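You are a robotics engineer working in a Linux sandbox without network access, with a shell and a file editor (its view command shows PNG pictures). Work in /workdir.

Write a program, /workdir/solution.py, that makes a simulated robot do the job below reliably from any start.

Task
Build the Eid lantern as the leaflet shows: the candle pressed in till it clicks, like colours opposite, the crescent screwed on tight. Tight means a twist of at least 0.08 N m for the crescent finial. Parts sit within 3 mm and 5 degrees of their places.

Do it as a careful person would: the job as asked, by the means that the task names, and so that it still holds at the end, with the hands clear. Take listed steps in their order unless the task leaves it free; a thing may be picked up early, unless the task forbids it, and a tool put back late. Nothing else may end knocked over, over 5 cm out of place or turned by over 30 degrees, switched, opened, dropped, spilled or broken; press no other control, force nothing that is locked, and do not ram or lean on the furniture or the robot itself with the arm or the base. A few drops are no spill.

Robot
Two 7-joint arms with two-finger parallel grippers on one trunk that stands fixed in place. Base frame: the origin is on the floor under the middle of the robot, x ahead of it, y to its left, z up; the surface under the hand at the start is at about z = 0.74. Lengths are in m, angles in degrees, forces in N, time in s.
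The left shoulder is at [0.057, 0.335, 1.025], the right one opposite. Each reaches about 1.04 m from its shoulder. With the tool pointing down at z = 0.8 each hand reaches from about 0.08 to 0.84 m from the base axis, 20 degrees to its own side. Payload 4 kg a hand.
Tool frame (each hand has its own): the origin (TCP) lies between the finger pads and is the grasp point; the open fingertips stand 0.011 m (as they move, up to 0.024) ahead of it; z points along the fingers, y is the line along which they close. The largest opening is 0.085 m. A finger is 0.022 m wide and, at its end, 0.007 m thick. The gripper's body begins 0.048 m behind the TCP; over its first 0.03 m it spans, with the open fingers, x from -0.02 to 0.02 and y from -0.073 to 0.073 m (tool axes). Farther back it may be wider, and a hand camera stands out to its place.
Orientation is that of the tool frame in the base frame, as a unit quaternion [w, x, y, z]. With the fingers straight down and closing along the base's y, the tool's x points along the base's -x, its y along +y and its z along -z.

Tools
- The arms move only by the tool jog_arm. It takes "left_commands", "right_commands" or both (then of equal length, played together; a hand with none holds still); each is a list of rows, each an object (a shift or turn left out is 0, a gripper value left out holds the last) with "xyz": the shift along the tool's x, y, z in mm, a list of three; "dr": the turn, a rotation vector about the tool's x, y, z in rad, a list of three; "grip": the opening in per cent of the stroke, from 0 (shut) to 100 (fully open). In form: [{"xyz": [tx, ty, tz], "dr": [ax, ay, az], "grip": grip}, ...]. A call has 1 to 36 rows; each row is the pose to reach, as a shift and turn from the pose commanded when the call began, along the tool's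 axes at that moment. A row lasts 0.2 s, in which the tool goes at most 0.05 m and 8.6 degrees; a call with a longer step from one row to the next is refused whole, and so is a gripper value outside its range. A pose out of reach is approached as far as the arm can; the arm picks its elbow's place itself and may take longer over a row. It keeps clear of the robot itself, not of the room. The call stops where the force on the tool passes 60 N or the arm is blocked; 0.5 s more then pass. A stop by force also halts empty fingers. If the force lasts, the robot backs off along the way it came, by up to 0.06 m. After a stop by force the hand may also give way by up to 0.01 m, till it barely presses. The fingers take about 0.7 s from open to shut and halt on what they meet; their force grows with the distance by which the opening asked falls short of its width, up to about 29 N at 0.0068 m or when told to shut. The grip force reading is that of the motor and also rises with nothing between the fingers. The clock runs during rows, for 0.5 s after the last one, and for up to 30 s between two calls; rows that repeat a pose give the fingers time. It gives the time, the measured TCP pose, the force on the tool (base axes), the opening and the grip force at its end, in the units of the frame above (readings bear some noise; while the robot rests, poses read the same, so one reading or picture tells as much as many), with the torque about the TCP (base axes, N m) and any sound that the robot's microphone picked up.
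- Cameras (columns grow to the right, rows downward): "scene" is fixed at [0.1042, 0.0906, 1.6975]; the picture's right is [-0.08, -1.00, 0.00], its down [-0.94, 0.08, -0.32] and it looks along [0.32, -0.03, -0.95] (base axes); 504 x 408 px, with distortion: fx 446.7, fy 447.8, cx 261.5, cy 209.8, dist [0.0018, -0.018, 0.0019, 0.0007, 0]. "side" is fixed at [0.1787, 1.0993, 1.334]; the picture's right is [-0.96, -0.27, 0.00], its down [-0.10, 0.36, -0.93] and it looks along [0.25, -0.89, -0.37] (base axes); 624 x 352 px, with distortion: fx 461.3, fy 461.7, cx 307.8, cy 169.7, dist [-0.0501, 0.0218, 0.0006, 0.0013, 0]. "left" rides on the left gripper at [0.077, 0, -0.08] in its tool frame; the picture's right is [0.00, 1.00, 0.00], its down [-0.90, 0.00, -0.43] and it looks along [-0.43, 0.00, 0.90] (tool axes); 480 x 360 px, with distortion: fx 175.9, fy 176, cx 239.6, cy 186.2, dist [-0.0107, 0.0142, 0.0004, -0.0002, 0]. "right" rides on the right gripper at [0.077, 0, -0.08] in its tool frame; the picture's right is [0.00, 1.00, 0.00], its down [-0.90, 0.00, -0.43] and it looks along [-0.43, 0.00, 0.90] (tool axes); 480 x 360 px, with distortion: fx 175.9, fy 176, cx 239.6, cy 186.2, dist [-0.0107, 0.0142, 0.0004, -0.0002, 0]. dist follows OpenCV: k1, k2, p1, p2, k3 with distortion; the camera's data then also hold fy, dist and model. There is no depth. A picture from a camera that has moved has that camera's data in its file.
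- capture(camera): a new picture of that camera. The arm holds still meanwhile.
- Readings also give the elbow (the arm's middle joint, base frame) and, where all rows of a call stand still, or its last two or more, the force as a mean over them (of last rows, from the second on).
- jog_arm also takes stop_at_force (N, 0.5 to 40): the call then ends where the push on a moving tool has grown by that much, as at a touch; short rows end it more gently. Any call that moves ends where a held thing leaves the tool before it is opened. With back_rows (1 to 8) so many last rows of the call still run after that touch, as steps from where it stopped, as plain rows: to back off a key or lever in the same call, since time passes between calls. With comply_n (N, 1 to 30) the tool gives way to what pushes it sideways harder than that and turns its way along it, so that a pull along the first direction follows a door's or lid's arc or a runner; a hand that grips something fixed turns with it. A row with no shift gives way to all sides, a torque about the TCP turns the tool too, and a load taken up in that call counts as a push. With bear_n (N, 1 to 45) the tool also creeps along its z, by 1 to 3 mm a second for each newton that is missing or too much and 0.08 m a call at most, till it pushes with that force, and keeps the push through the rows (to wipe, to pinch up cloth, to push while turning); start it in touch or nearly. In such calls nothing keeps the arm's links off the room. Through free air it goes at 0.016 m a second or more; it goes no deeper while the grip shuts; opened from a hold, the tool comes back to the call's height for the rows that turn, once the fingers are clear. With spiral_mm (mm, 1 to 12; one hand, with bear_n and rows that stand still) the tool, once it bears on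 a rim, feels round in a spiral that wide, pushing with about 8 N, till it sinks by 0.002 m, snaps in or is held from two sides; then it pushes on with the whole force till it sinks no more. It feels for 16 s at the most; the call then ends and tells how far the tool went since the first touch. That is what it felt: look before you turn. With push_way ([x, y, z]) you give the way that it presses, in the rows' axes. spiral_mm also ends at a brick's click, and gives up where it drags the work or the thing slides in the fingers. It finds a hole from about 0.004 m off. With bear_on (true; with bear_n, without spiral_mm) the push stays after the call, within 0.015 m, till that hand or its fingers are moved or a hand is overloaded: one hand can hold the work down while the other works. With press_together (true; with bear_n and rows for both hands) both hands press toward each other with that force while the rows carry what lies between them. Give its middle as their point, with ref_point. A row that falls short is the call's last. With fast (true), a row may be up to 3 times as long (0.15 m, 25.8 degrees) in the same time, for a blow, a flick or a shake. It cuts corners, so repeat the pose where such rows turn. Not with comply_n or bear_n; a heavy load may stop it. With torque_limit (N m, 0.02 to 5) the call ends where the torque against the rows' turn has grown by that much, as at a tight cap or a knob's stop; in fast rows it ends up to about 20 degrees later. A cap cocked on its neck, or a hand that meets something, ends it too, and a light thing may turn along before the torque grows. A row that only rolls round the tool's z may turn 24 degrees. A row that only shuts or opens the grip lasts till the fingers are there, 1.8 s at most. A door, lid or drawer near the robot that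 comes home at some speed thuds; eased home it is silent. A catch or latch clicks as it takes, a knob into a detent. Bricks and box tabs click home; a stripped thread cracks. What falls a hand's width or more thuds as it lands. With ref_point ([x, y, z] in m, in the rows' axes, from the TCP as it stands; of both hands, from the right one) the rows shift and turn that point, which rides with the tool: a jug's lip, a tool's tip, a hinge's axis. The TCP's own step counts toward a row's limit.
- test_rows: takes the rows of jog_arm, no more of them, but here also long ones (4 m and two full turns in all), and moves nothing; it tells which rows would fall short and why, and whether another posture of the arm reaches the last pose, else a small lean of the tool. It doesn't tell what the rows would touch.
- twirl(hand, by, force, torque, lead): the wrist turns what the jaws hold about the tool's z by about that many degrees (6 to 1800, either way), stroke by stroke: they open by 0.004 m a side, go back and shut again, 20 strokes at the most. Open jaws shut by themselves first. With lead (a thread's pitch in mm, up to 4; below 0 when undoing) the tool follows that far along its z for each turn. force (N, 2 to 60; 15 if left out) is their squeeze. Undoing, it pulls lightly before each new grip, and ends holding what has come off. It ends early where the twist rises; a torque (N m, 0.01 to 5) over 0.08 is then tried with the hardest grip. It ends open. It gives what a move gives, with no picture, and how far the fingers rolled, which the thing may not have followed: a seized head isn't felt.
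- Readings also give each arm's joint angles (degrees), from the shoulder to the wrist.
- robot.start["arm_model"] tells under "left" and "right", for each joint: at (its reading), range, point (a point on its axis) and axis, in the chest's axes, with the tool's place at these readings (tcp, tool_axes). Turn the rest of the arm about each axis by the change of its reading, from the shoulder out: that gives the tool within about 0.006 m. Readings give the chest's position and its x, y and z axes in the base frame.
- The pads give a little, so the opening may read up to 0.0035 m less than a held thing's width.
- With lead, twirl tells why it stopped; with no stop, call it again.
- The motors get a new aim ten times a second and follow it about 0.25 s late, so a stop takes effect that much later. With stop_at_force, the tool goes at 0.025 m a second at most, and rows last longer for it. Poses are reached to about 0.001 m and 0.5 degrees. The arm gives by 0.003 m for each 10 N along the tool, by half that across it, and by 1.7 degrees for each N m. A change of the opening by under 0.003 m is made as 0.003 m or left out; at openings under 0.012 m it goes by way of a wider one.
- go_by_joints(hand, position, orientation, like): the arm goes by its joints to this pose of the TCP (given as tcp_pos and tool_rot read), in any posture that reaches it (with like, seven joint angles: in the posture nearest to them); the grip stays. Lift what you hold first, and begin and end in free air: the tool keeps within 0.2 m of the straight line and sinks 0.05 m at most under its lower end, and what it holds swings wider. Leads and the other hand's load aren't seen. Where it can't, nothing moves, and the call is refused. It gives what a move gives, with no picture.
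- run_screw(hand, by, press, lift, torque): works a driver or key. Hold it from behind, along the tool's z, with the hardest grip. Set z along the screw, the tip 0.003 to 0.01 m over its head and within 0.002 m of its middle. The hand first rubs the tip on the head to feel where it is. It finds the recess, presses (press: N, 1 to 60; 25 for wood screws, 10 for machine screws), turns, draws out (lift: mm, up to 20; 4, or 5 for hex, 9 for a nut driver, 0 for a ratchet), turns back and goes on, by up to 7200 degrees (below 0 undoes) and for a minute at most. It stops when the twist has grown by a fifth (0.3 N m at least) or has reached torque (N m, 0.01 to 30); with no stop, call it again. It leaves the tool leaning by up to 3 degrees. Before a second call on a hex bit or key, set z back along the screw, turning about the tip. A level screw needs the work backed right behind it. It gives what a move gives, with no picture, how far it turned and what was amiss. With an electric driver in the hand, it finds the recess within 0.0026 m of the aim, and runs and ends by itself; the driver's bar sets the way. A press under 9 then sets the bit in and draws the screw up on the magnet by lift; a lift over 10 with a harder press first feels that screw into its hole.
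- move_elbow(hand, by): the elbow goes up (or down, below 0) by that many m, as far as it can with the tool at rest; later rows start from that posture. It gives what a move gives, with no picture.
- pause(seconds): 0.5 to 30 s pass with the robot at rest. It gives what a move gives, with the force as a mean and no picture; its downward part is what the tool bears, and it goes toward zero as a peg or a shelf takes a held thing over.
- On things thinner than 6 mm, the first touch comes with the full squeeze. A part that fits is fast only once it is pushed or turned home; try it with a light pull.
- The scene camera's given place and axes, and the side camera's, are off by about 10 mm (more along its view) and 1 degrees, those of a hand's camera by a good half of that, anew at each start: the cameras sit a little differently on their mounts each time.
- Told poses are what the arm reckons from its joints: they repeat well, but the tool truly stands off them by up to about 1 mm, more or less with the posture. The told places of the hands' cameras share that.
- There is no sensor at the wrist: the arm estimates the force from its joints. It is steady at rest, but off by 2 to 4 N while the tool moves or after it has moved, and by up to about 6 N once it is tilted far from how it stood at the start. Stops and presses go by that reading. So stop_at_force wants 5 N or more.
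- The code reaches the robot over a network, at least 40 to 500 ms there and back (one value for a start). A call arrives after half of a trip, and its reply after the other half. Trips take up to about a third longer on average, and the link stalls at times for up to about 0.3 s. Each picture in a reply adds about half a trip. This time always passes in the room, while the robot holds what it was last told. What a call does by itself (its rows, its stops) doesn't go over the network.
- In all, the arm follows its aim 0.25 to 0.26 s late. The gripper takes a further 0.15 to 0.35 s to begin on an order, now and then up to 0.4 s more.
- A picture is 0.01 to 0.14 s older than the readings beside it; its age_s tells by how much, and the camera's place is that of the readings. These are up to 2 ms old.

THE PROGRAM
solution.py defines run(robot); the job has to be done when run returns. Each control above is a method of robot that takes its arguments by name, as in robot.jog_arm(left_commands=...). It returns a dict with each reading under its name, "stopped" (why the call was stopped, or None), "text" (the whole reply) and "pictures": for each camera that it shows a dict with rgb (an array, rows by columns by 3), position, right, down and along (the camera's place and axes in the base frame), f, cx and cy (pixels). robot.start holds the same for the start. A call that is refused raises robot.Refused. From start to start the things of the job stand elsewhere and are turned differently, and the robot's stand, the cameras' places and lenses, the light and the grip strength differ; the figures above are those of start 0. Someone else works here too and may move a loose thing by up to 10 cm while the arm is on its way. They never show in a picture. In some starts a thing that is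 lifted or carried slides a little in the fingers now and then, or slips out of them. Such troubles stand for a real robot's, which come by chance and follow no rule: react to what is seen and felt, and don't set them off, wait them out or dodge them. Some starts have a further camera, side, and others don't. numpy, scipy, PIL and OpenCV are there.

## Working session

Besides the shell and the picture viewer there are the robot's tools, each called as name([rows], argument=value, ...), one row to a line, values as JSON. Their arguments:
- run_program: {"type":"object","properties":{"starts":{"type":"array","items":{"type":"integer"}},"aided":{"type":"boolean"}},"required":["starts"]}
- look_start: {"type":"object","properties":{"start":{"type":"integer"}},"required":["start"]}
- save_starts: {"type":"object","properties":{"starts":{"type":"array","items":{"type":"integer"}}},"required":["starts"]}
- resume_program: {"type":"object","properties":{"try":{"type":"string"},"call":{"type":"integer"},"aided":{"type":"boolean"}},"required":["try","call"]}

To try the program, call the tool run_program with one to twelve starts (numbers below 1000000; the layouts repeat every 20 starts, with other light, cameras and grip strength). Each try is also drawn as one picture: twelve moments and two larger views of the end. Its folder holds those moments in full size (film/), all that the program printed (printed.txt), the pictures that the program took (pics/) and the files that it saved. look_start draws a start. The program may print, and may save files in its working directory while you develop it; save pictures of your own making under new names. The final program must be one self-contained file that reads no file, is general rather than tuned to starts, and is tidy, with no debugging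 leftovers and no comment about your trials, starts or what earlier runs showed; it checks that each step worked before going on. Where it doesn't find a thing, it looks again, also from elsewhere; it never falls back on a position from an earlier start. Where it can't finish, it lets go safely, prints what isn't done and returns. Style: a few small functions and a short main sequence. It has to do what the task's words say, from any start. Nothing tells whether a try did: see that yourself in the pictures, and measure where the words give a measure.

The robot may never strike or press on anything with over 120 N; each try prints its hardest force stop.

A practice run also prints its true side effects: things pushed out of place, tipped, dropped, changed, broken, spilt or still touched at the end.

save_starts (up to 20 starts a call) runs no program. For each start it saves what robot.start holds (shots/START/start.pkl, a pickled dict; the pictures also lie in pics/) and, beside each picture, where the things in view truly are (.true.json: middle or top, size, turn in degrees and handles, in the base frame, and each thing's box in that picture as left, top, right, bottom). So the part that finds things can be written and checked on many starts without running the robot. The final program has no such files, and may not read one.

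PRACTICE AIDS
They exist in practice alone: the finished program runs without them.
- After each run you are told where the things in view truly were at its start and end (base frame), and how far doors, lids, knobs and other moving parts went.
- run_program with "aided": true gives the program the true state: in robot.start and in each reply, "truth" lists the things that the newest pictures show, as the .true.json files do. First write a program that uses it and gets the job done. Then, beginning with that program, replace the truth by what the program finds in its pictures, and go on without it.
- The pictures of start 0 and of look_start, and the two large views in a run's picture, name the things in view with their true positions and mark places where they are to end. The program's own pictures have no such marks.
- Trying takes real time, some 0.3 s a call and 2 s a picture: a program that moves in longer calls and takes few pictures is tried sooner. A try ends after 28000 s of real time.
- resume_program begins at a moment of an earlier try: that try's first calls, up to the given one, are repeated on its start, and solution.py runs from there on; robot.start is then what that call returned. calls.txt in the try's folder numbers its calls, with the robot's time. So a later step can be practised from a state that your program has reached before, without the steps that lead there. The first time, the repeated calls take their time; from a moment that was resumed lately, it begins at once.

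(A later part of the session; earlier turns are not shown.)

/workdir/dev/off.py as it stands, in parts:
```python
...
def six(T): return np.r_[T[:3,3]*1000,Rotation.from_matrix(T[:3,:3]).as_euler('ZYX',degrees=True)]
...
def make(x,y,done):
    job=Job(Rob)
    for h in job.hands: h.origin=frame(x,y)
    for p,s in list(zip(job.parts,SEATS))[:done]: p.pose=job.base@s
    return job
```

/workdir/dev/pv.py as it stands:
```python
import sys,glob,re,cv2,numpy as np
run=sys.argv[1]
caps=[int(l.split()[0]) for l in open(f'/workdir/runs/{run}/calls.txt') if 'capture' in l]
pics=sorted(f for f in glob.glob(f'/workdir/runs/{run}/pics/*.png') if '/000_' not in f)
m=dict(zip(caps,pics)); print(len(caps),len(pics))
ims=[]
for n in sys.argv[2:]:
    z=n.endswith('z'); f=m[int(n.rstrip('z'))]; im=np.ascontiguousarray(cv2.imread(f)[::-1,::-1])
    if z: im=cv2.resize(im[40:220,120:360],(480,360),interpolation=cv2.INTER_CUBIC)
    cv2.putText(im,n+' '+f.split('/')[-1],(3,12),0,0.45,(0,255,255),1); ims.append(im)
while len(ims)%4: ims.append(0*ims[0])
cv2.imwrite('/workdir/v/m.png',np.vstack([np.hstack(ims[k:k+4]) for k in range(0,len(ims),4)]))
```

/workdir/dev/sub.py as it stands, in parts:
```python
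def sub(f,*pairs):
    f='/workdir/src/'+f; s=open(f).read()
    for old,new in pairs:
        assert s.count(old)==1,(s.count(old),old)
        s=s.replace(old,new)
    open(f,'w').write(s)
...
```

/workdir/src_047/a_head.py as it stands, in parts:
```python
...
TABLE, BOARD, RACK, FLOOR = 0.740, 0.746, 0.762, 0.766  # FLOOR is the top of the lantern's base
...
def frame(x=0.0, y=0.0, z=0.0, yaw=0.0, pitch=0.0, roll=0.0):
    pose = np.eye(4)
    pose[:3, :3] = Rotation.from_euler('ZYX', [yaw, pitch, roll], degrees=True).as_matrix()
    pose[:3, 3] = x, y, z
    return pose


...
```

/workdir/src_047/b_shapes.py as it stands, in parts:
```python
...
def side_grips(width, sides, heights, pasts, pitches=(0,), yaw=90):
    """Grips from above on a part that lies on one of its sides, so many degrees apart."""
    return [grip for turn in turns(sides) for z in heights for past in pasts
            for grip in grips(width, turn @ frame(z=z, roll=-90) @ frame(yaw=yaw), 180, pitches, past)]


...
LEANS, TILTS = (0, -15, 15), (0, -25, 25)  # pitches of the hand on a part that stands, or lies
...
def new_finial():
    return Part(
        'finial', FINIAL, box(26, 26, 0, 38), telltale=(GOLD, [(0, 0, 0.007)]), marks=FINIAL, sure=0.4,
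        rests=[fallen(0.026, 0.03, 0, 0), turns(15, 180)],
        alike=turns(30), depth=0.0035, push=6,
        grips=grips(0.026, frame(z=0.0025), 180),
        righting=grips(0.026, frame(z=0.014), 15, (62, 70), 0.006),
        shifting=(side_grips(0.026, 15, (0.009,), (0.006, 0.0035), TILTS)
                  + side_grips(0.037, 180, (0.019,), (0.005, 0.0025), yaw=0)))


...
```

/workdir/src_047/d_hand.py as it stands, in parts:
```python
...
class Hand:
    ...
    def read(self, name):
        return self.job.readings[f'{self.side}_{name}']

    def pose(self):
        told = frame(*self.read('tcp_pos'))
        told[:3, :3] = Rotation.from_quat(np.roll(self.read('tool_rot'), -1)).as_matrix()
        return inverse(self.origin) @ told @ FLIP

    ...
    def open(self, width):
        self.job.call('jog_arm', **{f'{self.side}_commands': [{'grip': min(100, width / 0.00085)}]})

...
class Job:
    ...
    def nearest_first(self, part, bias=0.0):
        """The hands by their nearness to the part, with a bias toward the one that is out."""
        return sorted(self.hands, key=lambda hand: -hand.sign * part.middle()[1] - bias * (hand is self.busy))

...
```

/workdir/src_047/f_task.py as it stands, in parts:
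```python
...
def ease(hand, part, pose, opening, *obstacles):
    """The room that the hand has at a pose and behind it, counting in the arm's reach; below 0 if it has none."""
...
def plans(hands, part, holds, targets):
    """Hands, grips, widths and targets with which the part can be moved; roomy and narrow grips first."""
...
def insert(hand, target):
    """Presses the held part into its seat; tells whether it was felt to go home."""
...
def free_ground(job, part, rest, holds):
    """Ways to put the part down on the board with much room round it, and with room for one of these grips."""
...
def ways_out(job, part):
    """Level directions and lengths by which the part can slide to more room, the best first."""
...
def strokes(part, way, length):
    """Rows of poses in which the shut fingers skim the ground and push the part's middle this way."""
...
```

run_program(starts=[75,76,77,78,79,94], aided=false)

```text
start 75: the program ran to its end; ended at 835 s after 353 calls; force stops 0; side effects: none; picture: runs/048_start75/film.png
truly, at the start (base frame, m): corner post middle [0.472, 0.277, 0.812], turned -90.0 degrees; corner post middle [0.472, 0.212, 0.812], turned -90.0 degrees; corner post middle [0.542, 0.277, 0.812], turned -90.0 degrees; corner post middle [0.542, 0.212, 0.812], turned -90.0 degrees; red window pane middle [0.472, -0.163, 0.797], turned -90.0 degrees; blue window pane middle [0.472, -0.263, 0.797], turned -90.0 degrees; red window pane middle [0.542, -0.263, 0.797], turned -90.0 degrees; blue window pane middle [0.542, -0.163, 0.797], turned -90.0 degrees; lantern roof middle [0.348, 0.233, 0.778], turned -144.0 degrees; battery candle middle [0.276, -0.081, 0.764], turned -159.0 degrees; crescent finial middle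 [0.312, -0.023, 0.759], turned 3.0 degrees; lantern base middle [0.467, 0.007, 0.759], turned -90.0 degrees; lantern jig middle [0.427, 0.007, 0.751], turned -90.0 degrees; leaflet middle [0.749, 0.068, 0.873], turned -97.0 degrees
truly, at the end (base frame, m): corner post middle [0.508, 0.048, 0.816], turned -90.0 degrees; corner post middle [0.507, -0.034, 0.816], turned -90.0 degrees; corner post middle [0.426, 0.048, 0.816], turned -90.0 degrees; corner post middle [0.425, -0.034, 0.816], turned -90.0 degrees; red window pane middle [0.507, 0.007, 0.817], turned -90.0 degrees; blue window pane middle [0.467, -0.034, 0.817], turned -180.0 degrees; red window pane middle [0.425, 0.007, 0.817], turned -90.0 degrees; blue window pane middle [0.467, 0.048, 0.817], turned -180.0 degrees; lantern roof middle [0.466, 0.007, 0.902], turned -180.0 degrees; battery candle middle [0.466, 0.007, 0.785], turned -149.0 degrees; crescent finial middle [0.466, 0.007, 0.945], turned -59.0 degrees
The lantern is built.

start 76: the program ran to its end; ended at 759 s after 302 calls; force stops 0; side effects: none; picture: runs/048_start76/film.png
truly, at the start (base frame, m): corner post middle [0.422, 0.277, 0.812], turned -90.0 degrees; corner post middle [0.422, 0.212, 0.812], turned -90.0 degrees; corner post middle [0.492, 0.277, 0.812], turned -90.0 degrees; corner post middle [0.492, 0.212, 0.812], turned -90.0 degrees; red window pane middle [0.422, -0.163, 0.797], turned -90.0 degrees; blue window pane middle [0.422, -0.263, 0.797], turned -90.0 degrees; red window pane middle [0.492, -0.263, 0.797], turned -90.0 degrees; blue window pane middle [0.492, -0.163, 0.797], turned -90.0 degrees; lantern roof middle [0.318, 0.249, 0.778], turned -5.0 degrees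; battery candle middle [0.241, -0.153, 0.764], turned -132.0 degrees; crescent finial middle [0.313, 0.069, 0.759], turned -138.0 degrees; leaflet middle [0.715, 0.018, 0.873], turned -85.0 degrees; lantern base middle [0.417, 0.007, 0.759], turned -90.0 degrees; lantern jig middle [0.377, 0.007, 0.751], turned -90.0 degrees
truly, at the end (base frame, m): corner post middle [0.458, 0.047, 0.816], turned -90.0 degrees; corner post middle [0.457, -0.035, 0.816], turned -90.0 degrees; corner post middle [0.376, 0.048, 0.816], turned -91.0 degrees; corner post middle [0.375, -0.034, 0.816], turned -90.0 degrees; red window pane middle [0.458, 0.007, 0.817], turned -90.0 degrees; blue window pane middle [0.416, -0.034, 0.817], turned 180.0 degrees; red window pane middle [0.375, 0.007, 0.817], turned -91.0 degrees; blue window pane middle [0.417, 0.048, 0.817], turned 179.0 degrees; lantern roof middle [0.417, 0.007, 0.902], turned 0.0 degrees; battery candle middle [0.417, 0.007, 0.785], turned -129.0 degrees; crescent finial middle [0.417, 0.007, 0.945], turned -122.0 degrees
The lantern is built.

start 77: the program ran to its end; ended at 787 s after 319 calls; force stops 0; side effects: none; picture: runs/048_start77/film.png
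truly, at the start (base frame, m): corner post middle [0.422, 0.327, 0.812], turned -90.0 degrees; corner post middle [0.422, 0.262, 0.812], turned -90.0 degrees; corner post middle [0.492, 0.327, 0.812], turned -90.0 degrees; corner post middle [0.492, 0.262, 0.812], turned -90.0 degrees; red window pane middle [0.422, -0.113, 0.797], turned -90.0 degrees; blue window pane middle [0.422, -0.213, 0.797], turned -90.0 degrees; red window pane middle [0.492, -0.213, 0.797], turned -90.0 degrees; blue window pane middle [0.492, -0.113, 0.797], turned -90.0 degrees; lantern roof middle [0.324, 0.286, 0.778], turned 122.0 degrees; battery candle middle [0.304, 0.051, 0.764], turned -149.0 degrees; crescent finial middle [0.213, -0.134, 0.753], turned 15.0 degrees; lantern base middle [0.417, 0.057, 0.759], turned -90.0 degrees; lantern jig middle [0.377, 0.057, 0.751], turned -90.0 degrees; leaflet middle [0.708, -0.033, 0.873], turned -81.0 degrees
truly, at the end (base frame, m): corner post middle [0.458, 0.098, 0.816], turned -180.0 degrees; corner post middle [0.457, 0.016, 0.816], turned -91.0 degrees; corner post middle [0.376, 0.099, 0.816], turned -91.0 degrees; corner post middle [0.375, 0.017, 0.816], turned -91.0 degrees; red window pane middle [0.458, 0.057, 0.817], turned -90.0 degrees; blue window pane middle [0.416, 0.016, 0.817], turned 179.0 degrees; red window pane middle [0.376, 0.058, 0.817], turned -91.0 degrees; blue window pane middle [0.417, 0.098, 0.817], turned 180.0 degrees; lantern roof middle [0.417, 0.058, 0.902], turned 90.0 degrees; battery candle middle [0.417, 0.057, 0.785], turned -151.0 degrees; crescent finial middle [0.417, 0.058, 0.945], turned 58.0 degrees
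The lantern is built.

start 78: the program ran to its end; ended at 1409 s after 443 calls; force stops 0; side effects: lantern finial is still touched; picture: runs/048_start78/film.png
truly, at the start (base frame, m): corner post middle [0.422, 0.227, 0.812], turned -90.0 degrees; corner post middle [0.422, 0.162, 0.812], turned -90.0 degrees; corner post middle [0.492, 0.227, 0.812], turned -90.0 degrees; corner post middle [0.492, 0.162, 0.812], turned -90.0 degrees; red window pane middle [0.422, -0.213, 0.797], turned -90.0 degrees; blue window pane middle [0.422, -0.313, 0.797], turned -90.0 degrees; red window pane middle [0.492, -0.313, 0.797], turned -90.0 degrees; blue window pane middle [0.492, -0.213, 0.797], turned -90.0 degrees; lantern roof middle [0.283, 0.192, 0.778], turned 139.0 degrees; battery candle middle [0.236, 0.033, 0.764], turned -64.0 degrees; crescent finial middle [0.388, -0.178, 0.759], turned -8.0 degrees; lantern base middle [0.417, -0.043, 0.759], turned -90.0 degrees; lantern jig middle [0.377, -0.043, 0.751], turned -90.0 degrees; leaflet middle [0.702, 0.017, 0.873], turned -98.0 degrees
truly, at the end (base frame, m): corner post middle [0.458, -0.001, 0.816], turned -90.0 degrees; corner post middle [0.457, -0.083, 0.816], turned -90.0 degrees; corner post middle [0.375, -0.001, 0.816], turned -90.0 degrees; corner post middle [0.375, -0.083, 0.816], turned -90.0 degrees; red window pane middle [0.457, -0.043, 0.817], turned -90.0 degrees; blue window pane middle [0.416, -0.084, 0.817], turned 180.0 degrees; red window pane middle [0.375, -0.042, 0.817], turned -90.0 degrees; blue window pane middle [0.417, -0.001, 0.817], turned 180.0 degrees; lantern roof middle [0.417, -0.042, 0.902], turned 180.0 degrees; battery candle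 middle [0.416, -0.042, 0.785], turned -56.0 degrees; crescent finial middle [0.049, 0.119, 0.753], turned 72.0 degrees
Giving up, as the finial is not to be found. Not fitted: finial

start 79: the program ran to its end; ended at 735 s after 298 calls; force stops 0; side effects: none; picture: runs/048_start79/film.png
truly, at the start (base frame, m): corner post middle [0.572, 0.277, 0.812], turned -90.0 degrees; corner post middle [0.572, 0.212, 0.812], turned -90.0 degrees; corner post middle [0.642, 0.277, 0.812], turned -90.0 degrees; corner post middle [0.642, 0.212, 0.812], turned -90.0 degrees; red window pane middle [0.572, -0.163, 0.797], turned -90.0 degrees; blue window pane middle [0.572, -0.263, 0.797], turned -90.0 degrees; red window pane middle [0.642, -0.263, 0.797], turned -90.0 degrees; blue window pane middle [0.642, -0.163, 0.797], turned -90.0 degrees; lantern roof middle [0.458, 0.234, 0.778], turned 69.0 degrees; battery candle middle [0.532, -0.102, 0.764], turned -104.0 degrees; crescent finial middle [0.451, -0.074, 0.759], turned -62.0 degrees; lantern jig middle [0.527, 0.007, 0.751], turned -90.0 degrees; lantern base middle [0.567, 0.007, 0.759], turned -90.0 degrees; leaflet middle [0.854, 0.114, 0.873], turned -106.0 degrees
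truly, at the end (base frame, m): corner post middle [0.608, 0.048, 0.816], turned 179.0 degrees; corner post middle [0.607, -0.034, 0.816], turned -90.0 degrees; corner post middle [0.526, 0.049, 0.816], turned -91.0 degrees; corner post middle [0.525, -0.033, 0.816], turned -90.0 degrees; red window pane middle [0.607, 0.006, 0.817], turned -91.0 degrees; blue window pane middle [0.566, -0.034, 0.817], turned 179.0 degrees; red window pane middle [0.526, 0.008, 0.817], turned -91.0 degrees; blue window pane middle [0.567, 0.048, 0.817], turned 179.0 degrees; lantern roof middle [0.567, 0.007, 0.902], turned 89.0 degrees; battery candle middle [0.566, 0.007, 0.785], turned -111.0 degrees; crescent finial middle [0.567, 0.007, 0.945], turned -63.0 degrees
The lantern is built.

start 94: the program ran to its end; ended at 828 s after 336 calls; force stops 0; side effects: none; picture: runs/048_start94/film.png
truly, at the start (base frame, m): corner post middle [0.522, 0.277, 0.812], turned -90.0 degrees; corner post middle [0.522, 0.212, 0.812], turned -90.0 degrees; corner post middle [0.592, 0.277, 0.812], turned -90.0 degrees; corner post middle [0.592, 0.212, 0.812], turned -90.0 degrees; red window pane middle [0.522, -0.163, 0.797], turned -90.0 degrees; blue window pane middle [0.522, -0.263, 0.797], turned -90.0 degrees; red window pane middle [0.592, -0.263, 0.797], turned -90.0 degrees; blue window pane middle [0.592, -0.163, 0.797], turned -90.0 degrees; lantern roof middle [0.373, 0.051, 0.778], turned 75.0 degrees; battery candle middle [0.427, -0.086, 0.764], turned 73.0 degrees; crescent finial middle [0.467, -0.273, 0.759], turned 158.0 degrees; lantern base middle [0.517, 0.007, 0.759], turned -90.0 degrees; lantern jig middle [0.477, 0.007, 0.751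], turned -90.0 degrees; leaflet middle [0.791, 0.059, 0.873], turned -98.0 degrees
truly, at the end (base frame, m): corner post middle [0.559, 0.048, 0.816], turned 179.0 degrees; corner post middle [0.558, -0.035, 0.816], turned -90.0 degrees; corner post middle [0.476, 0.049, 0.816], turned -91.0 degrees; corner post middle [0.475, -0.034, 0.816], turned -90.0 degrees; red window pane middle [0.558, 0.006, 0.817], turned -91.0 degrees; blue window pane middle [0.517, -0.034, 0.817], turned 180.0 degrees; red window pane middle [0.476, 0.007, 0.817], turned -91.0 degrees; blue window pane middle [0.518, 0.048, 0.817], turned 180.0 degrees; lantern roof middle [0.517, 0.007, 0.903], turned 89.0 degrees; battery candle middle [0.517, 0.007, 0.785], turned 77.0 degrees; crescent finial middle [0.517, 0.007, 0.945], turned 59.0 degrees
The lantern is built.
```

View /workdir/runs/048_start78/film.png

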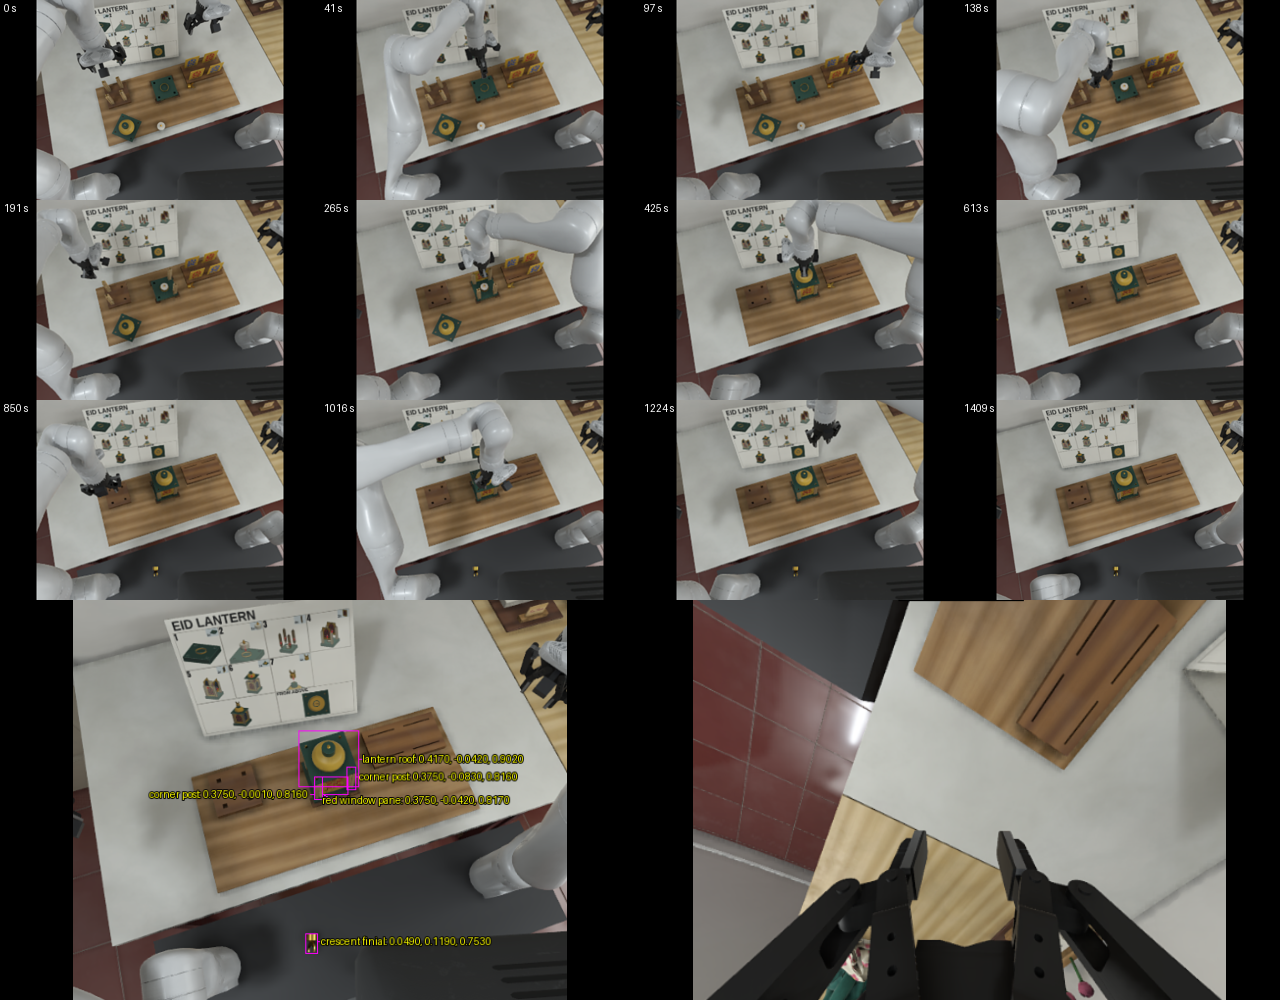

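```bash
cd /workdir; awk '$1>225 && $1<330{printf "%s %s %s | ", $1,$2,$4} NR%8==0 && $1>225 && $1<330{print ""}' runs/048_start78/calls.txt
```

```text
226 387.9 capture | 227 400.8 jog_arm | 228 400.9 test_rows | 229 403.1 jog_arm | 230 403.2 capture | 231 405.4 jog_arm | 232 405.4 capture | 
233 410.6 jog_arm | 234 410.7 test_rows | 235 415.5 jog_arm | 236 416.7 jog_arm | 237 419.7 jog_arm | 238 419.8 capture | 239 421.8 jog_arm | 240 425.1 jog_arm | 
241 425.2 capture | 242 426.1 jog_arm | 243 427.6 jog_arm | 244 430.2 jog_arm | 245 432.5 jog_arm | 246 433.9 jog_arm | 247 434.2 test_rows | 248 437.1 jog_arm | 
249 437.2 capture | 250 439.3 jog_arm | 251 439.4 capture | 252 452.9 jog_arm | 253 453.1 test_rows | 254 458.6 jog_arm | 255 459.8 jog_arm | 256 462.8 jog_arm | 
257 462.9 capture | 258 464.8 jog_arm | 259 468.8 jog_arm | 260 468.9 capture | 261 470.4 jog_arm | 262 473.1 jog_arm | 263 475.2 jog_arm | 264 476.4 jog_arm | 
265 477.4 jog_arm | 266 477.7 test_rows | 267 480.1 jog_arm | 268 480.2 capture | 269 482.3 jog_arm | 270 482.4 capture | 271 493.4 jog_arm | 272 493.6 capture | 
273 496.4 jog_arm | 274 496.5 capture | 275 500.6 jog_arm | 276 500.7 capture | 277 513.4 jog_arm | 278 513.5 capture | 279 519.4 jog_arm | 280 521.6 jog_arm | 
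281 521.7 capture | 282 539.9 jog_arm | 283 540.0 capture | 284 544.0 jog_arm | 285 544.1 capture | 286 567.9 jog_arm | 287 572.3 jog_arm | 288 572.4 capture | 
289 578.5 jog_arm | 290 582.9 jog_arm | 291 583.0 capture | 292 613.2 jog_arm | 293 613.4 test_rows | 294 619.6 jog_arm | 295 619.7 capture | 296 621.8 jog_arm | 
297 621.9 capture | 298 636.3 jog_arm | 299 636.4 capture | 300 639.2 jog_arm | 301 639.3 capture | 302 643.2 jog_arm | 303 643.3 capture | 304 655.3 jog_arm | 
305 655.4 capture | 306 660.2 jog_arm | 307 662.5 jog_arm | 308 662.6 capture | 309 679.2 jog_arm | 310 679.3 capture | 311 683.2 jog_arm | 312 683.3 capture | 
313 708.2 jog_arm | 314 712.6 jog_arm | 315 712.7 capture | 316 717.5 jog_arm | 317 722.0 jog_arm | 318 722.0 capture | 319 751.6 jog_arm | 320 751.7 capture | 
321 755.6 jog_arm | 322 755.8 capture | 323 759.8 jog_arm | 324 762.4 jog_arm | 325 762.6 capture | 326 777.0 jog_arm | 327 777.1 capture | 328 782.0 jog_arm | 
329 784.7 jog_arm | 
```

```bash
cd /workdir && python3 dev/pv.py 048_start78 249 251 257 260 268 270 272 274 276 278 281 283 285 288 291 295
```

```text
139 139
```

View /workdir/v/m.png

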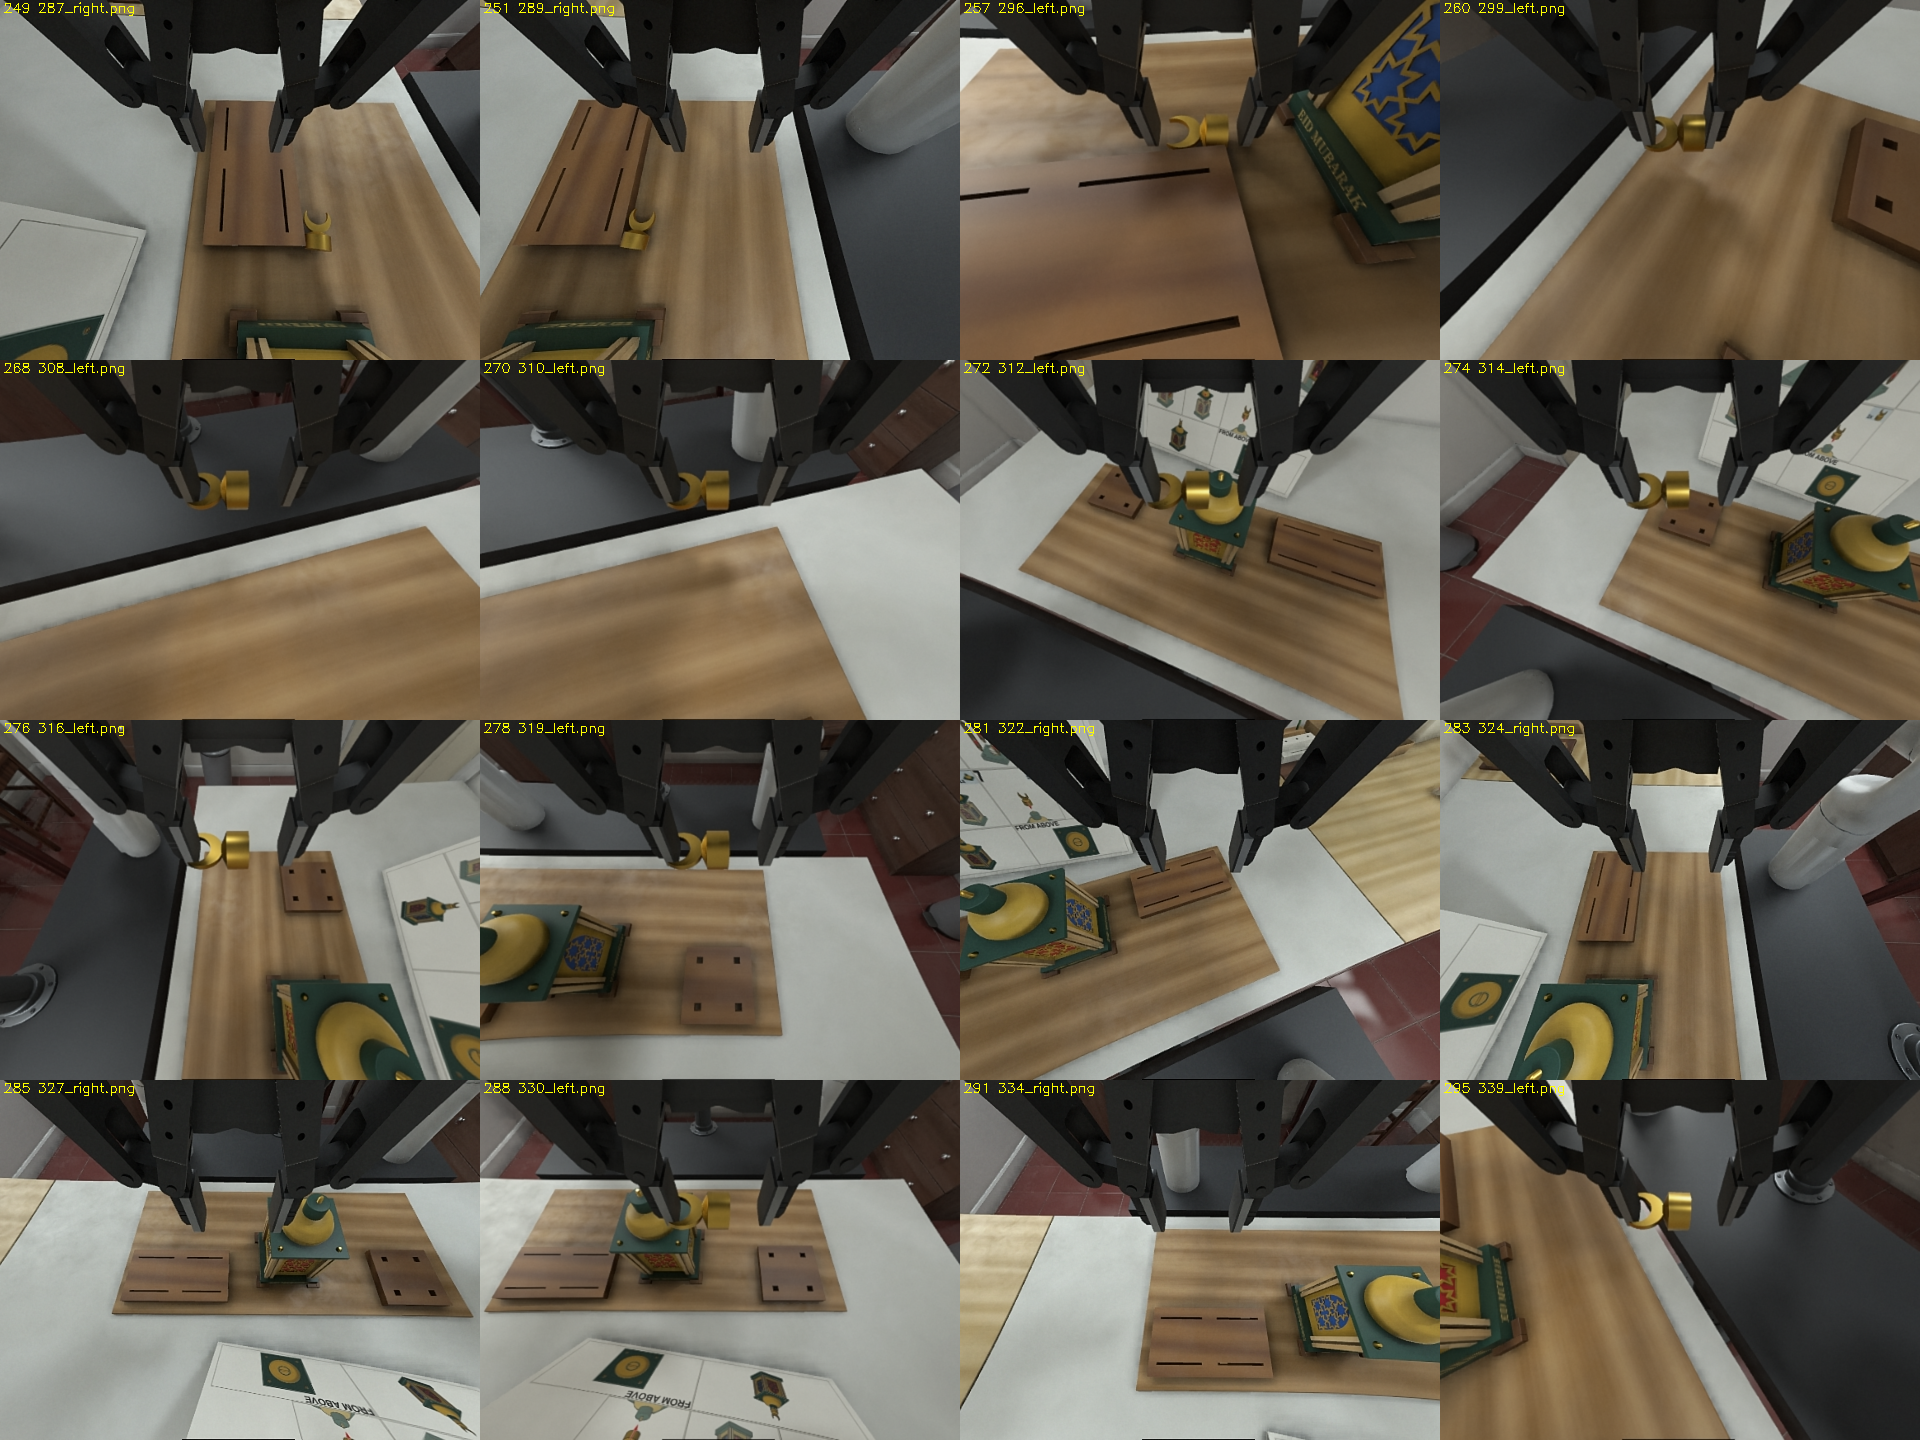

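```bash
cd /workdir && grep -H "plan finial" runs/*/log.txt | grep " 0.037\| 37" | cut -c1-170; echo; grep -l " shove " runs/*/log.txt | tr '\n' ' '; echo; for r in $(ls -d runs/*_start18 runs/*_start38 runs/*_start58); do echo == $r; grep -h "plan finial\| shove\|MISS\|built\|Giving" $r/log.txt | cut -c1-150 | tail -12; done; cat dev/off.py | head -60
```

```text
runs/039_start57/log.txt: 545 #76 plan finial left 0.528 0.037 [-202.5 -196.3 775.1 -164.4 -2.4 -14.8] [-153.5 -2.6 778.8 150.0 5.0 0.0] 
runs/041_start57/log.txt: 494 #70 plan finial left 15 0.037 [-215.0 -192.0 769.4 -163.7 18.9 3.9] [-154.3 -0.5 778.8 120.0 5.0 0.0] 
runs/041_start57/log.txt: 549 #73 plan finial left 15 0.037 [-216.7 -194.7 767.2 -162.9 19.4 3.2] [-154.3 -0.5 778.8 120.0 5.0 0.0] 
runs/041_start58/log.txt: 655 #87 plan finial right 12.4 0.037 [-19.4 -136.3 776.2 171.0 -30.2 0.1] [-147.4 156.5 778.8 -120.0 5.0 0.0] 
runs/041_start58/log.txt: 703 #90 plan finial left 8.62 0.037 [-29.1 -136.6 778.8 175.2 -0.1 -0.0] [-153.5 158.0 778.8 120.0 0.0 0.0] 

runs/028_start5/log.txt runs/029_start3/log.txt runs/030_start14/log.txt runs/030_start3/log.txt runs/030_start7/log.txt runs/030_start8/log.txt runs/032_start28/log.txt runs/033_start33/log.txt runs/039_start57/log.txt 
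== runs/024_start18
 505 #65 plan finial right 11 [-0.0 -0.1 0.8 -187.4 -25.0 0.0] [-0.1 -0.2 0.8 -120.0 -25.0 0.0] True 
 544 #69 plan finial right 12.5 [-0.1 -0.2 0.8 -211.1 -28.0 0.0] [-0.1 -0.2 0.8 -60.0 62.0 0.0] False 
 544 #69 plan finial right 6.8 [-0.1 -0.2 0.8 -211.1 -28.0 0.0] [-0.1 0.1 0.8 -90.0 62.0 0.0] False 
 544 #69 plan finial right 4.15 [-0.1 -0.2 0.8 -211.1 -28.0 0.0] [-0.1 -0.2 0.8 -90.0 62.0 0.0] False 
 544 #69 plan finial right 2.82 [-0.1 -0.2 0.8 -211.1 -28.0 0.0] [-0.1 -0.2 0.8 -30.0 62.0 -0.0] False 
 544 #69 plan finial right 2.82 [-0.1 -0.2 0.8 -211.1 -28.0 0.0] [-0.1 -0.2 0.8 -30.0 62.0 -0.0] False 
 544 #69 plan finial right 2.5 [-0.1 -0.2 0.8 -211.1 -28.0 0.0] [-0.1 -0.2 0.8 -270.0 62.0 0.0] False 
 544 #69 plan finial right 2.5 [-0.1 -0.2 0.8 -211.1 -28.0 0.0] [-0.1 -0.1 0.8 -270.0 62.0 0.0] False 
 544 #69 plan finial right 2.5 [-0.1 -0.2 0.8 -211.1 -28.0 0.0] [-0.1 0.0 0.8 -270.0 62.0 0.0] False 
 553 #69 plan finial left 15 [-0.2 -0.2 0.8 148.9 0.0 0.0] [-0.2 0.2 0.8 150.0 0.0 0.0] True 
 588 #73 plan finial left 9.55 [-0.1 0.2 0.8 150.6 -28.0 0.0] [-0.1 0.2 0.8 60.0 62.0 -0.0] True 
 628 #77 plan finial left 10.7 [-0.2 0.2 0.8 142.9 0.0 0.0] [-0.0 0.0 1.0 120.0 0.0 0.0] True 
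== runs/034_start38
 440 #44 MISS there is no way to move the candle 
 474 #46 MISS there is no way to move the candle 
 508 #48 MISS there is no way to move the candle 
 545 #50 MISS there is no way to move the candle 
 582 #52 MISS there is no way to move the candle 
 620 #54 MISS there is no way to move the candle 
 654 #56 MISS there is no way to move the candle 
 688 #58 MISS there is no way to move the candle 
 721 #60 MISS there is no way to move the candle 
 756 #62 MISS there is no way to move the candle 
 791 #64 MISS there is no way to move the candle 
 826 #66 MISS there is no way to move the candle 
== runs/039_start58
 675 #92 MISS the roof has moved 
 705 #95 MISS the roof has moved 
 735 #98 MISS the roof has moved 
 764 #101 MISS the roof has moved 
 792 #104 MISS the roof has moved 
 822 #107 MISS the roof has moved 
 850 #110 MISS the roof has moved 
 878 #113 MISS the roof has moved 
 906 #116 MISS the roof has moved 
 934 #119 MISS the roof has moved 
 962 #122 MISS the roof has moved 
 990 #125 MISS the roof has moved 
== runs/041_start58
 212 #37 MISS the left arm stopped short (stopped in row 8 (left hand): the held thing left the tool; the commanded pose is now the measured one) 
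 406 #62 MISS the right arm stopped short (stopped in row 5 (right hand): the held thing left the tool; the commanded pose is now the measured one) 
 655 #87 plan finial right 12.4 0.037 [-19.4 -136.3 776.2 171.0 -30.2 0.1] [-147.4 156.5 778.8 -120.0 5.0 0.0] 
 674 #88 MISS the fingers missed the finial 
 703 #90 plan finial left 8.62 0.037 [-29.1 -136.6 778.8 175.2 -0.1 -0.0] [-153.5 158.0 778.8 120.0 0.0 0.0] 
 735 #94 plan finial left 12.5 0.026 [-155.5 154.9 774.4 31.6 -28.2 -0.9] [-139.1 170.9 768.2 45.0 62.0 -0.0] 
 752 #95 MISS the finial has moved 
 759 #97 plan finial left 8.81 0.026 [-158.1 154.5 773.5 32.7 -37.5 -5.2] [-139.1 170.9 768.2 45.0 62.0 0.0] 
 782 #98 MISS the finial has moved 
 791 #100 plan finial left 11.8 0.026 [-156.5 154.5 772.4 30.7 -32.9 -0.4] [-139.1 170.9 768.2 45.0 62.0 -0.0] 
 833 #102 MISS the left arm stopped short (None) 
 839 #104 plan finial left 10.7 0.026 [-150.0 159.8 772.0 129.3 0.0 0.0] [-1.7 0.2 958.0 119.7 0.0 0.0] 
import glob,pickle,time
exec(''.join(open(f).read() for f in sorted(glob.glob('/workdir/src/[a-z]_*.py'))))
np.set_printoptions(suppress=True,precision=1,linewidth=200)
def note(*a,**k): pass
def six(T): return np.r_[T[:3,3]*1000,Rotation.from_matrix(T[:3,:3]).as_euler('ZYX',degrees=True)]
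class Rob: start=pickle.load(open('/workdir/shots/0/start.pkl','rb'))
def make(x,y,done):
    job=Job(Rob)
    for h in job.hands: h.origin=frame(x,y)
    for p,s in list(zip(job.parts,SEATS))[:done]: p.pose=job.base@s
    return job
```

```bash
cd /workdir && python3 - <<'E'
import sys; sys.path.insert(0,'dev')
from sub import *
sub('b_shapes.py',
('''        shifting=(side_grips(0.026, 15, (0.009,), (0.006, 0.0035), TILTS)
                  + side_grips(0.037, 180, (0.019,), (0.005, 0.0025), yaw=0)))
''','''        shifting=side_grips(0.026, 15, (0.009,), (0.006, 0.0035), TILTS))
'''))
E
grep -h "finial" runs/041_start58/log.txt | sed -n 1,14p | cut -c1-200; grep -h -A3 " shove " runs/0{28,29,30,32,33,39}*/log.txt | cut -c1-190 | head -70
cat > /tmp/t.py <<'E'
exec(open('/workdir/dev/off.py').read())
import time
for dx,dy,yaw in [(0,0,0),(0,0,180),(-0.002,0,5),(0.001,-0.05,0),(-0.004,0,-8)]:
    job=make(0.417,-0.043,10); p=job.finial
    p.pose=frame(-0.029+dx,-0.135+dy,BOARD,yaw)@frame(z=0.013,roll=90)@frame(z=-0.019)
    t=time.time()
    targets = free_ground(job, p, p.rests[0][0], p.righting)
    a=plans(job.hands,p,p.righting,free_ground(job,p,frame(),p.grips))
    b=plans(job.hands,p,p.shifting,[t_@u for t_ in targets for u in p.alike])
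    print('case',dx,dy,yaw,len(a),len(b),round(time.time()-t,1),[six(p.pose@x[1]) for x in b[:1]])
    n=0
    for way,length in ways_out(job,p):
        for stroke,hand in itertools.product(strokes(p,way,length),job.nearest_first(p)):
            if all(ease(hand,p,pose,0)>0.003 for pose in stroke):
                print('   shove',hand.side,way,round(length,3),six(stroke[0]),round(time.time()-t,1)); n+=1; break
        if n>1: break
E
python3 /tmp/t.py
```

```text
  73 #17 survey 0 finial 0.614 [-25.7 -129.6 746.0 87.4 0.0 0.0] 
  86 #18 survey 1 finial 0.596 [-25.4 -116.5 759.0 -10.1 0.0 90.0] 
  94 #19 survey 2 finial 0.691 [-24.8 -113.8 759.0 -9.7 0.0 90.0] 
 649 #85 TRY call 323 finial 
 655 #87 inspect finial 0.669 [-26.4 -116.0 759.0 -8.9 5.2 89.9]  TRUE [-30.0 -135.0 759.0] y-8.0 t90
 655 #87 plan finial right 12.4 0.037 [-19.4 -136.3 776.2 171.0 -30.2 0.1] [-147.4 156.5 778.8 -120.0 5.0 0.0] 
 674 #88 MISS the fingers missed the finial 
 676 #88 TRY call 335 finial 
 684 #90 inspect finial 0.666 [-27.6 -117.7 759.0 -4.8 0.1 90.0]  TRUE [-29.0 -137.0 759.0] y-5.0 t90
 703 #90 plan finial left 8.62 0.037 [-29.1 -136.6 778.8 175.2 -0.1 -0.0] [-153.5 158.0 778.8 120.0 0.0 0.0] 
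 730 #92 TRY call 354 finial 
 735 #94 inspect finial 0.667 [-136.3 166.3 759.0 -58.7 14.2 90.2]  TRUE [-154.0 156.0 759.0] y-59.0 t90
 735 #94 plan finial left 12.5 0.026 [-155.5 154.9 774.4 31.6 -28.2 -0.9] [-139.1 170.9 768.2 45.0 62.0 -0.0] 
 752 #95 MISS the finial has moved 
 651 #6 shove right [-0.9 -0.3 0.0] 0.1 [30.9 -150.1 787.3 -160.0 0.0 0.0] 
 671 #6 shoved [-0.4 0.2 -0.1 0.2 0.0 -0.2] [-1.1 -0.4 0.0] 
 672 #6 TRY call 21 blue pane 
 680 #8 tilted -0.107 [-126.0 -258.4 758.0 0.7 -16.6 -89.7] 
--
 688 #10 shove right [-0.2 -1.0 0.0] 0.1 [-46.2 -105.5 772.9 -70.0 0.0 20.0] 
 707 #10 shoved [-0.6 -0.2 0.3 -0.1 -0.0 -0.1] [-1.4 1.4 5.8] 
 708 #10 TRY call 37 blue pane 
 714 #12 tilted 0.608 [-61.4 -190.4 747.3 0.2 -1.4 90.1] 
--
 723 #14 shove right [-0.2 -1.0 0.0] 0.1 [-48.2 -168.2 771.3 -100.0 0.0 0.0] 
 743 #14 shoved [0.0 -0.4 -0.2 0.1 -0.2 0.3] [-0.5 -1.8 0.9] 
 744 #14 TRY call 53 blue pane 
 750 #16 tilted 0.701 [-86.6 -395.1 740.7 170.2 -0.3 84.4] 
--
 336 #4 shove right [0.5 0.9 0.0] 0.02 [11.8 -344.7 787.3 150.0 0.0 0.0] 
 350 #4 short [1.3 -6.6 10.0 -0.5 0.3 0.1] [11.8 -344.7 847.3 150.0 0.0 0.0] [-6.5 35.3 -16.8 96.9 13.1 49.6 -46.4] 
 350 #4 MISS the right arm stopped short (None) 
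 350 #4 TRY call 13 red pane 
--
 355 #6 shove right [0.2 1.0 0.0] 0.02 [38.7 -348.0 787.3 140.0 0.0 0.0] 
 369 #6 shoved [-0.5 0.3 1.2 -0.3 0.2 0.3] [-0.1 -0.7 1.9] 
 371 #6 TRY call 24 red pane 
 377 #8 tilted 0.627 [55.6 -211.3 763.2 -2.1 -0.7 89.1] 
--
 377 #8 shove right [0.2 -1.0 0.0] 0.1 [40.7 -188.3 787.3 -170.0 0.0 0.0] 
 395 #8 shoved [-0.4 -40.7 1.1 -0.2 0.1 0.4] [0.8 0.0 1.6] 
 396 #8 TRY call 36 red pane 
 401 #10 tilted 0.299 [62.4 -281.7 763.9 1.2 0.6 92.6] 
--
 447 #16 shove right [0.2 -1.0 0.0] 0.1 [49.7 -230.6 787.3 -170.0 0.0 0.0] 
 467 #16 shoved [0.7 -0.1 -0.1 0.2 -0.2 -0.4] [0.4 2.5 -0.9] 
 468 #16 TRY call 70 red pane 
 474 #18 tilted 0.26 [73.5 -331.9 759.7 1.4 3.2 103.3] 
--
 288 #48 shove left [-0.9 -0.3 0.0] 0.02 [125.1 152.2 771.3 -160.0 0.0 0.0] 
 305 #48 shoved [-0.4 0.6 1.3 -0.6 0.1 0.0] [1.1 1.4 2.0] 
 306 #48 TRY call 169 red pane 
 311 #50 tilted 0.67 [94.6 138.8 747.1 -71.4 0.1 89.5] 
--
 299 #49 shove left [0.9 0.3 0.0] 0.05 [-93.5 85.8 773.6 -100.0 -20.0 0.0] 
 315 #49 shoved [0.0 0.0 -0.0 -0.3 0.3 -0.0] [1.0 -0.7 2.3] 
 316 #49 TRY call 172 red pane 
 323 #51 tilted 0.688 [78.4 104.6 747.3 -96.8 0.1 89.6] 
--
 323 #51 shove left [-0.9 0.3 0.0] 0.05 [101.9 92.5 772.9 160.0 0.0 20.0] 
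 339 #51 shoved [-0.4 -0.4 0.1 0.5 -0.0 0.0] [2.5 -1.5 0.5] 
 340 #51 TRY call 183 red pane 
 348 #53 tilted 0.342 [12.9 149.1 747.7 -6.8 -2.2 89.0] 
--
 357 #55 shove left [-0.8 0.6 0.0] 0.02 [90.3 66.5 773.6 -130.0 -20.0 0.0] 
 376 #55 shoved [-0.2 -0.0 -0.4 -0.3 0.1 0.1] [3.8 -1.9 3.9] 
 377 #55 TRY call 199 red pane 
 385 #57 tilted 0.694 [62.0 114.2 747.5 -99.2 0.4 89.6] 
--
 287 #47 shove right [-1.0 0.0 0.0] 0.1 [37.7 -132.4 787.3 180.0 0.0 0.0] 
 305 #47 shoved [0.0 -0.0 0.1 0.3 -0.2 -0.0] [1.9 -2.3 -0.2] 
 306 #47 TRY call 168 red pane 
 310 #49 tilted -3.45e-05 [-114.3 -80.8 761.9 -176.8 23.3 -81.9] 
--
 332 #53 shove right [-0.2 1.0 0.0] 0.02 [-42.2 -199.2 772.9 -140.0 0.0 20.0] 
 349 #53 shoved [-1.1 0.3 0.7 -0.2 0.2 -0.3] [0.5 -4.5 4.1] 
 349 #53 TRY call 189 red pane 
 354 #55 tilted 0.652 [-53.0 -66.7 747.7 0.7 0.1 90.1] 
--
 387 #61 shove right [-0.9 -0.3 0.0] 0.1 [4.4 -97.4 772.9 110.0 0.0 -20.0] 
 409 #61 shoved [-0.0 -0.0 0.6 -0.2 0.0 -0.1] [0.8 -0.8 5.3] 
 411 #61 TRY call 215 red pane 
 418 #63 tilted 0.251 [-73.4 -152.9 748.2 -88.0 1.5 90.3] 
--
case 0 0 0 0 81 5.3 [array([ -34.2, -125. ,  778.3,   90. ,    0. ,  -15. ])]
   shove left [-0.9 -0.3  0. ] 0.1 [   5.5 -122.4  787.3   80.     0.     0. ] 5.8
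   shove right [-0.8 -0.6  0. ] 0.1 [   7.2 -115.6  788.9 -140.     0.   -20. ] 6.7
case 0 0 180 0 79 5.6 [array([ -34.2, -145. ,  778.3,   90. ,    0. ,  -15. ])]
   shove left [-0.9 -0.3  0. ] 0.1 [   5.5 -122.4  787.3   80.     0.     0. ] 6.1
   shove right [-0.5 -0.9  0. ] 0.1 [  -8.5 -107.9  788.9   -0.     0.    20. ] 6.7
case -0.002 0 5 0 81 2.6 [array([ -37. , -125.5,  778.3,   95. ,    0. ,  -15. ])]
   shove right [-1.  0.  0.] 0.1 [   1.6 -135.   787.3  180.     0.     0. ] 2.8
   shove left [-0.9 -0.3  0. ] 0.1 [   2.3 -122.9  787.3   80.     0.     0. ] 3.0
case 0.001 -0.05 0 0 160 3.9 [array([ -33.2, -175. ,  778.3,  -90. ,    0. ,   15. ])]
   shove right [-0.8 -0.6  0. ] 0.1 [   2.8 -159.2  787.3 -140.     0.     0. ] 4.2
   shove right [-0.9  0.3  0. ] 0.1 [   6.5 -197.6  787.3  160.     0.     0. ] 4.4
case -0.004 0 -8 0 46 2.3 [array([ -36.7, -124.4,  778.3,   82. ,    0. ,  -15. ])]
   shove left [-0.9 -0.3  0. ] 0.1 [   3.1 -121.9  787.3   80.     0.     0. ] 2.6
   shove right [-0.8 -0.6  0. ] 0.1 [   3.7 -115.2  788.9 -140.     0.   -20. ] 3.0
```

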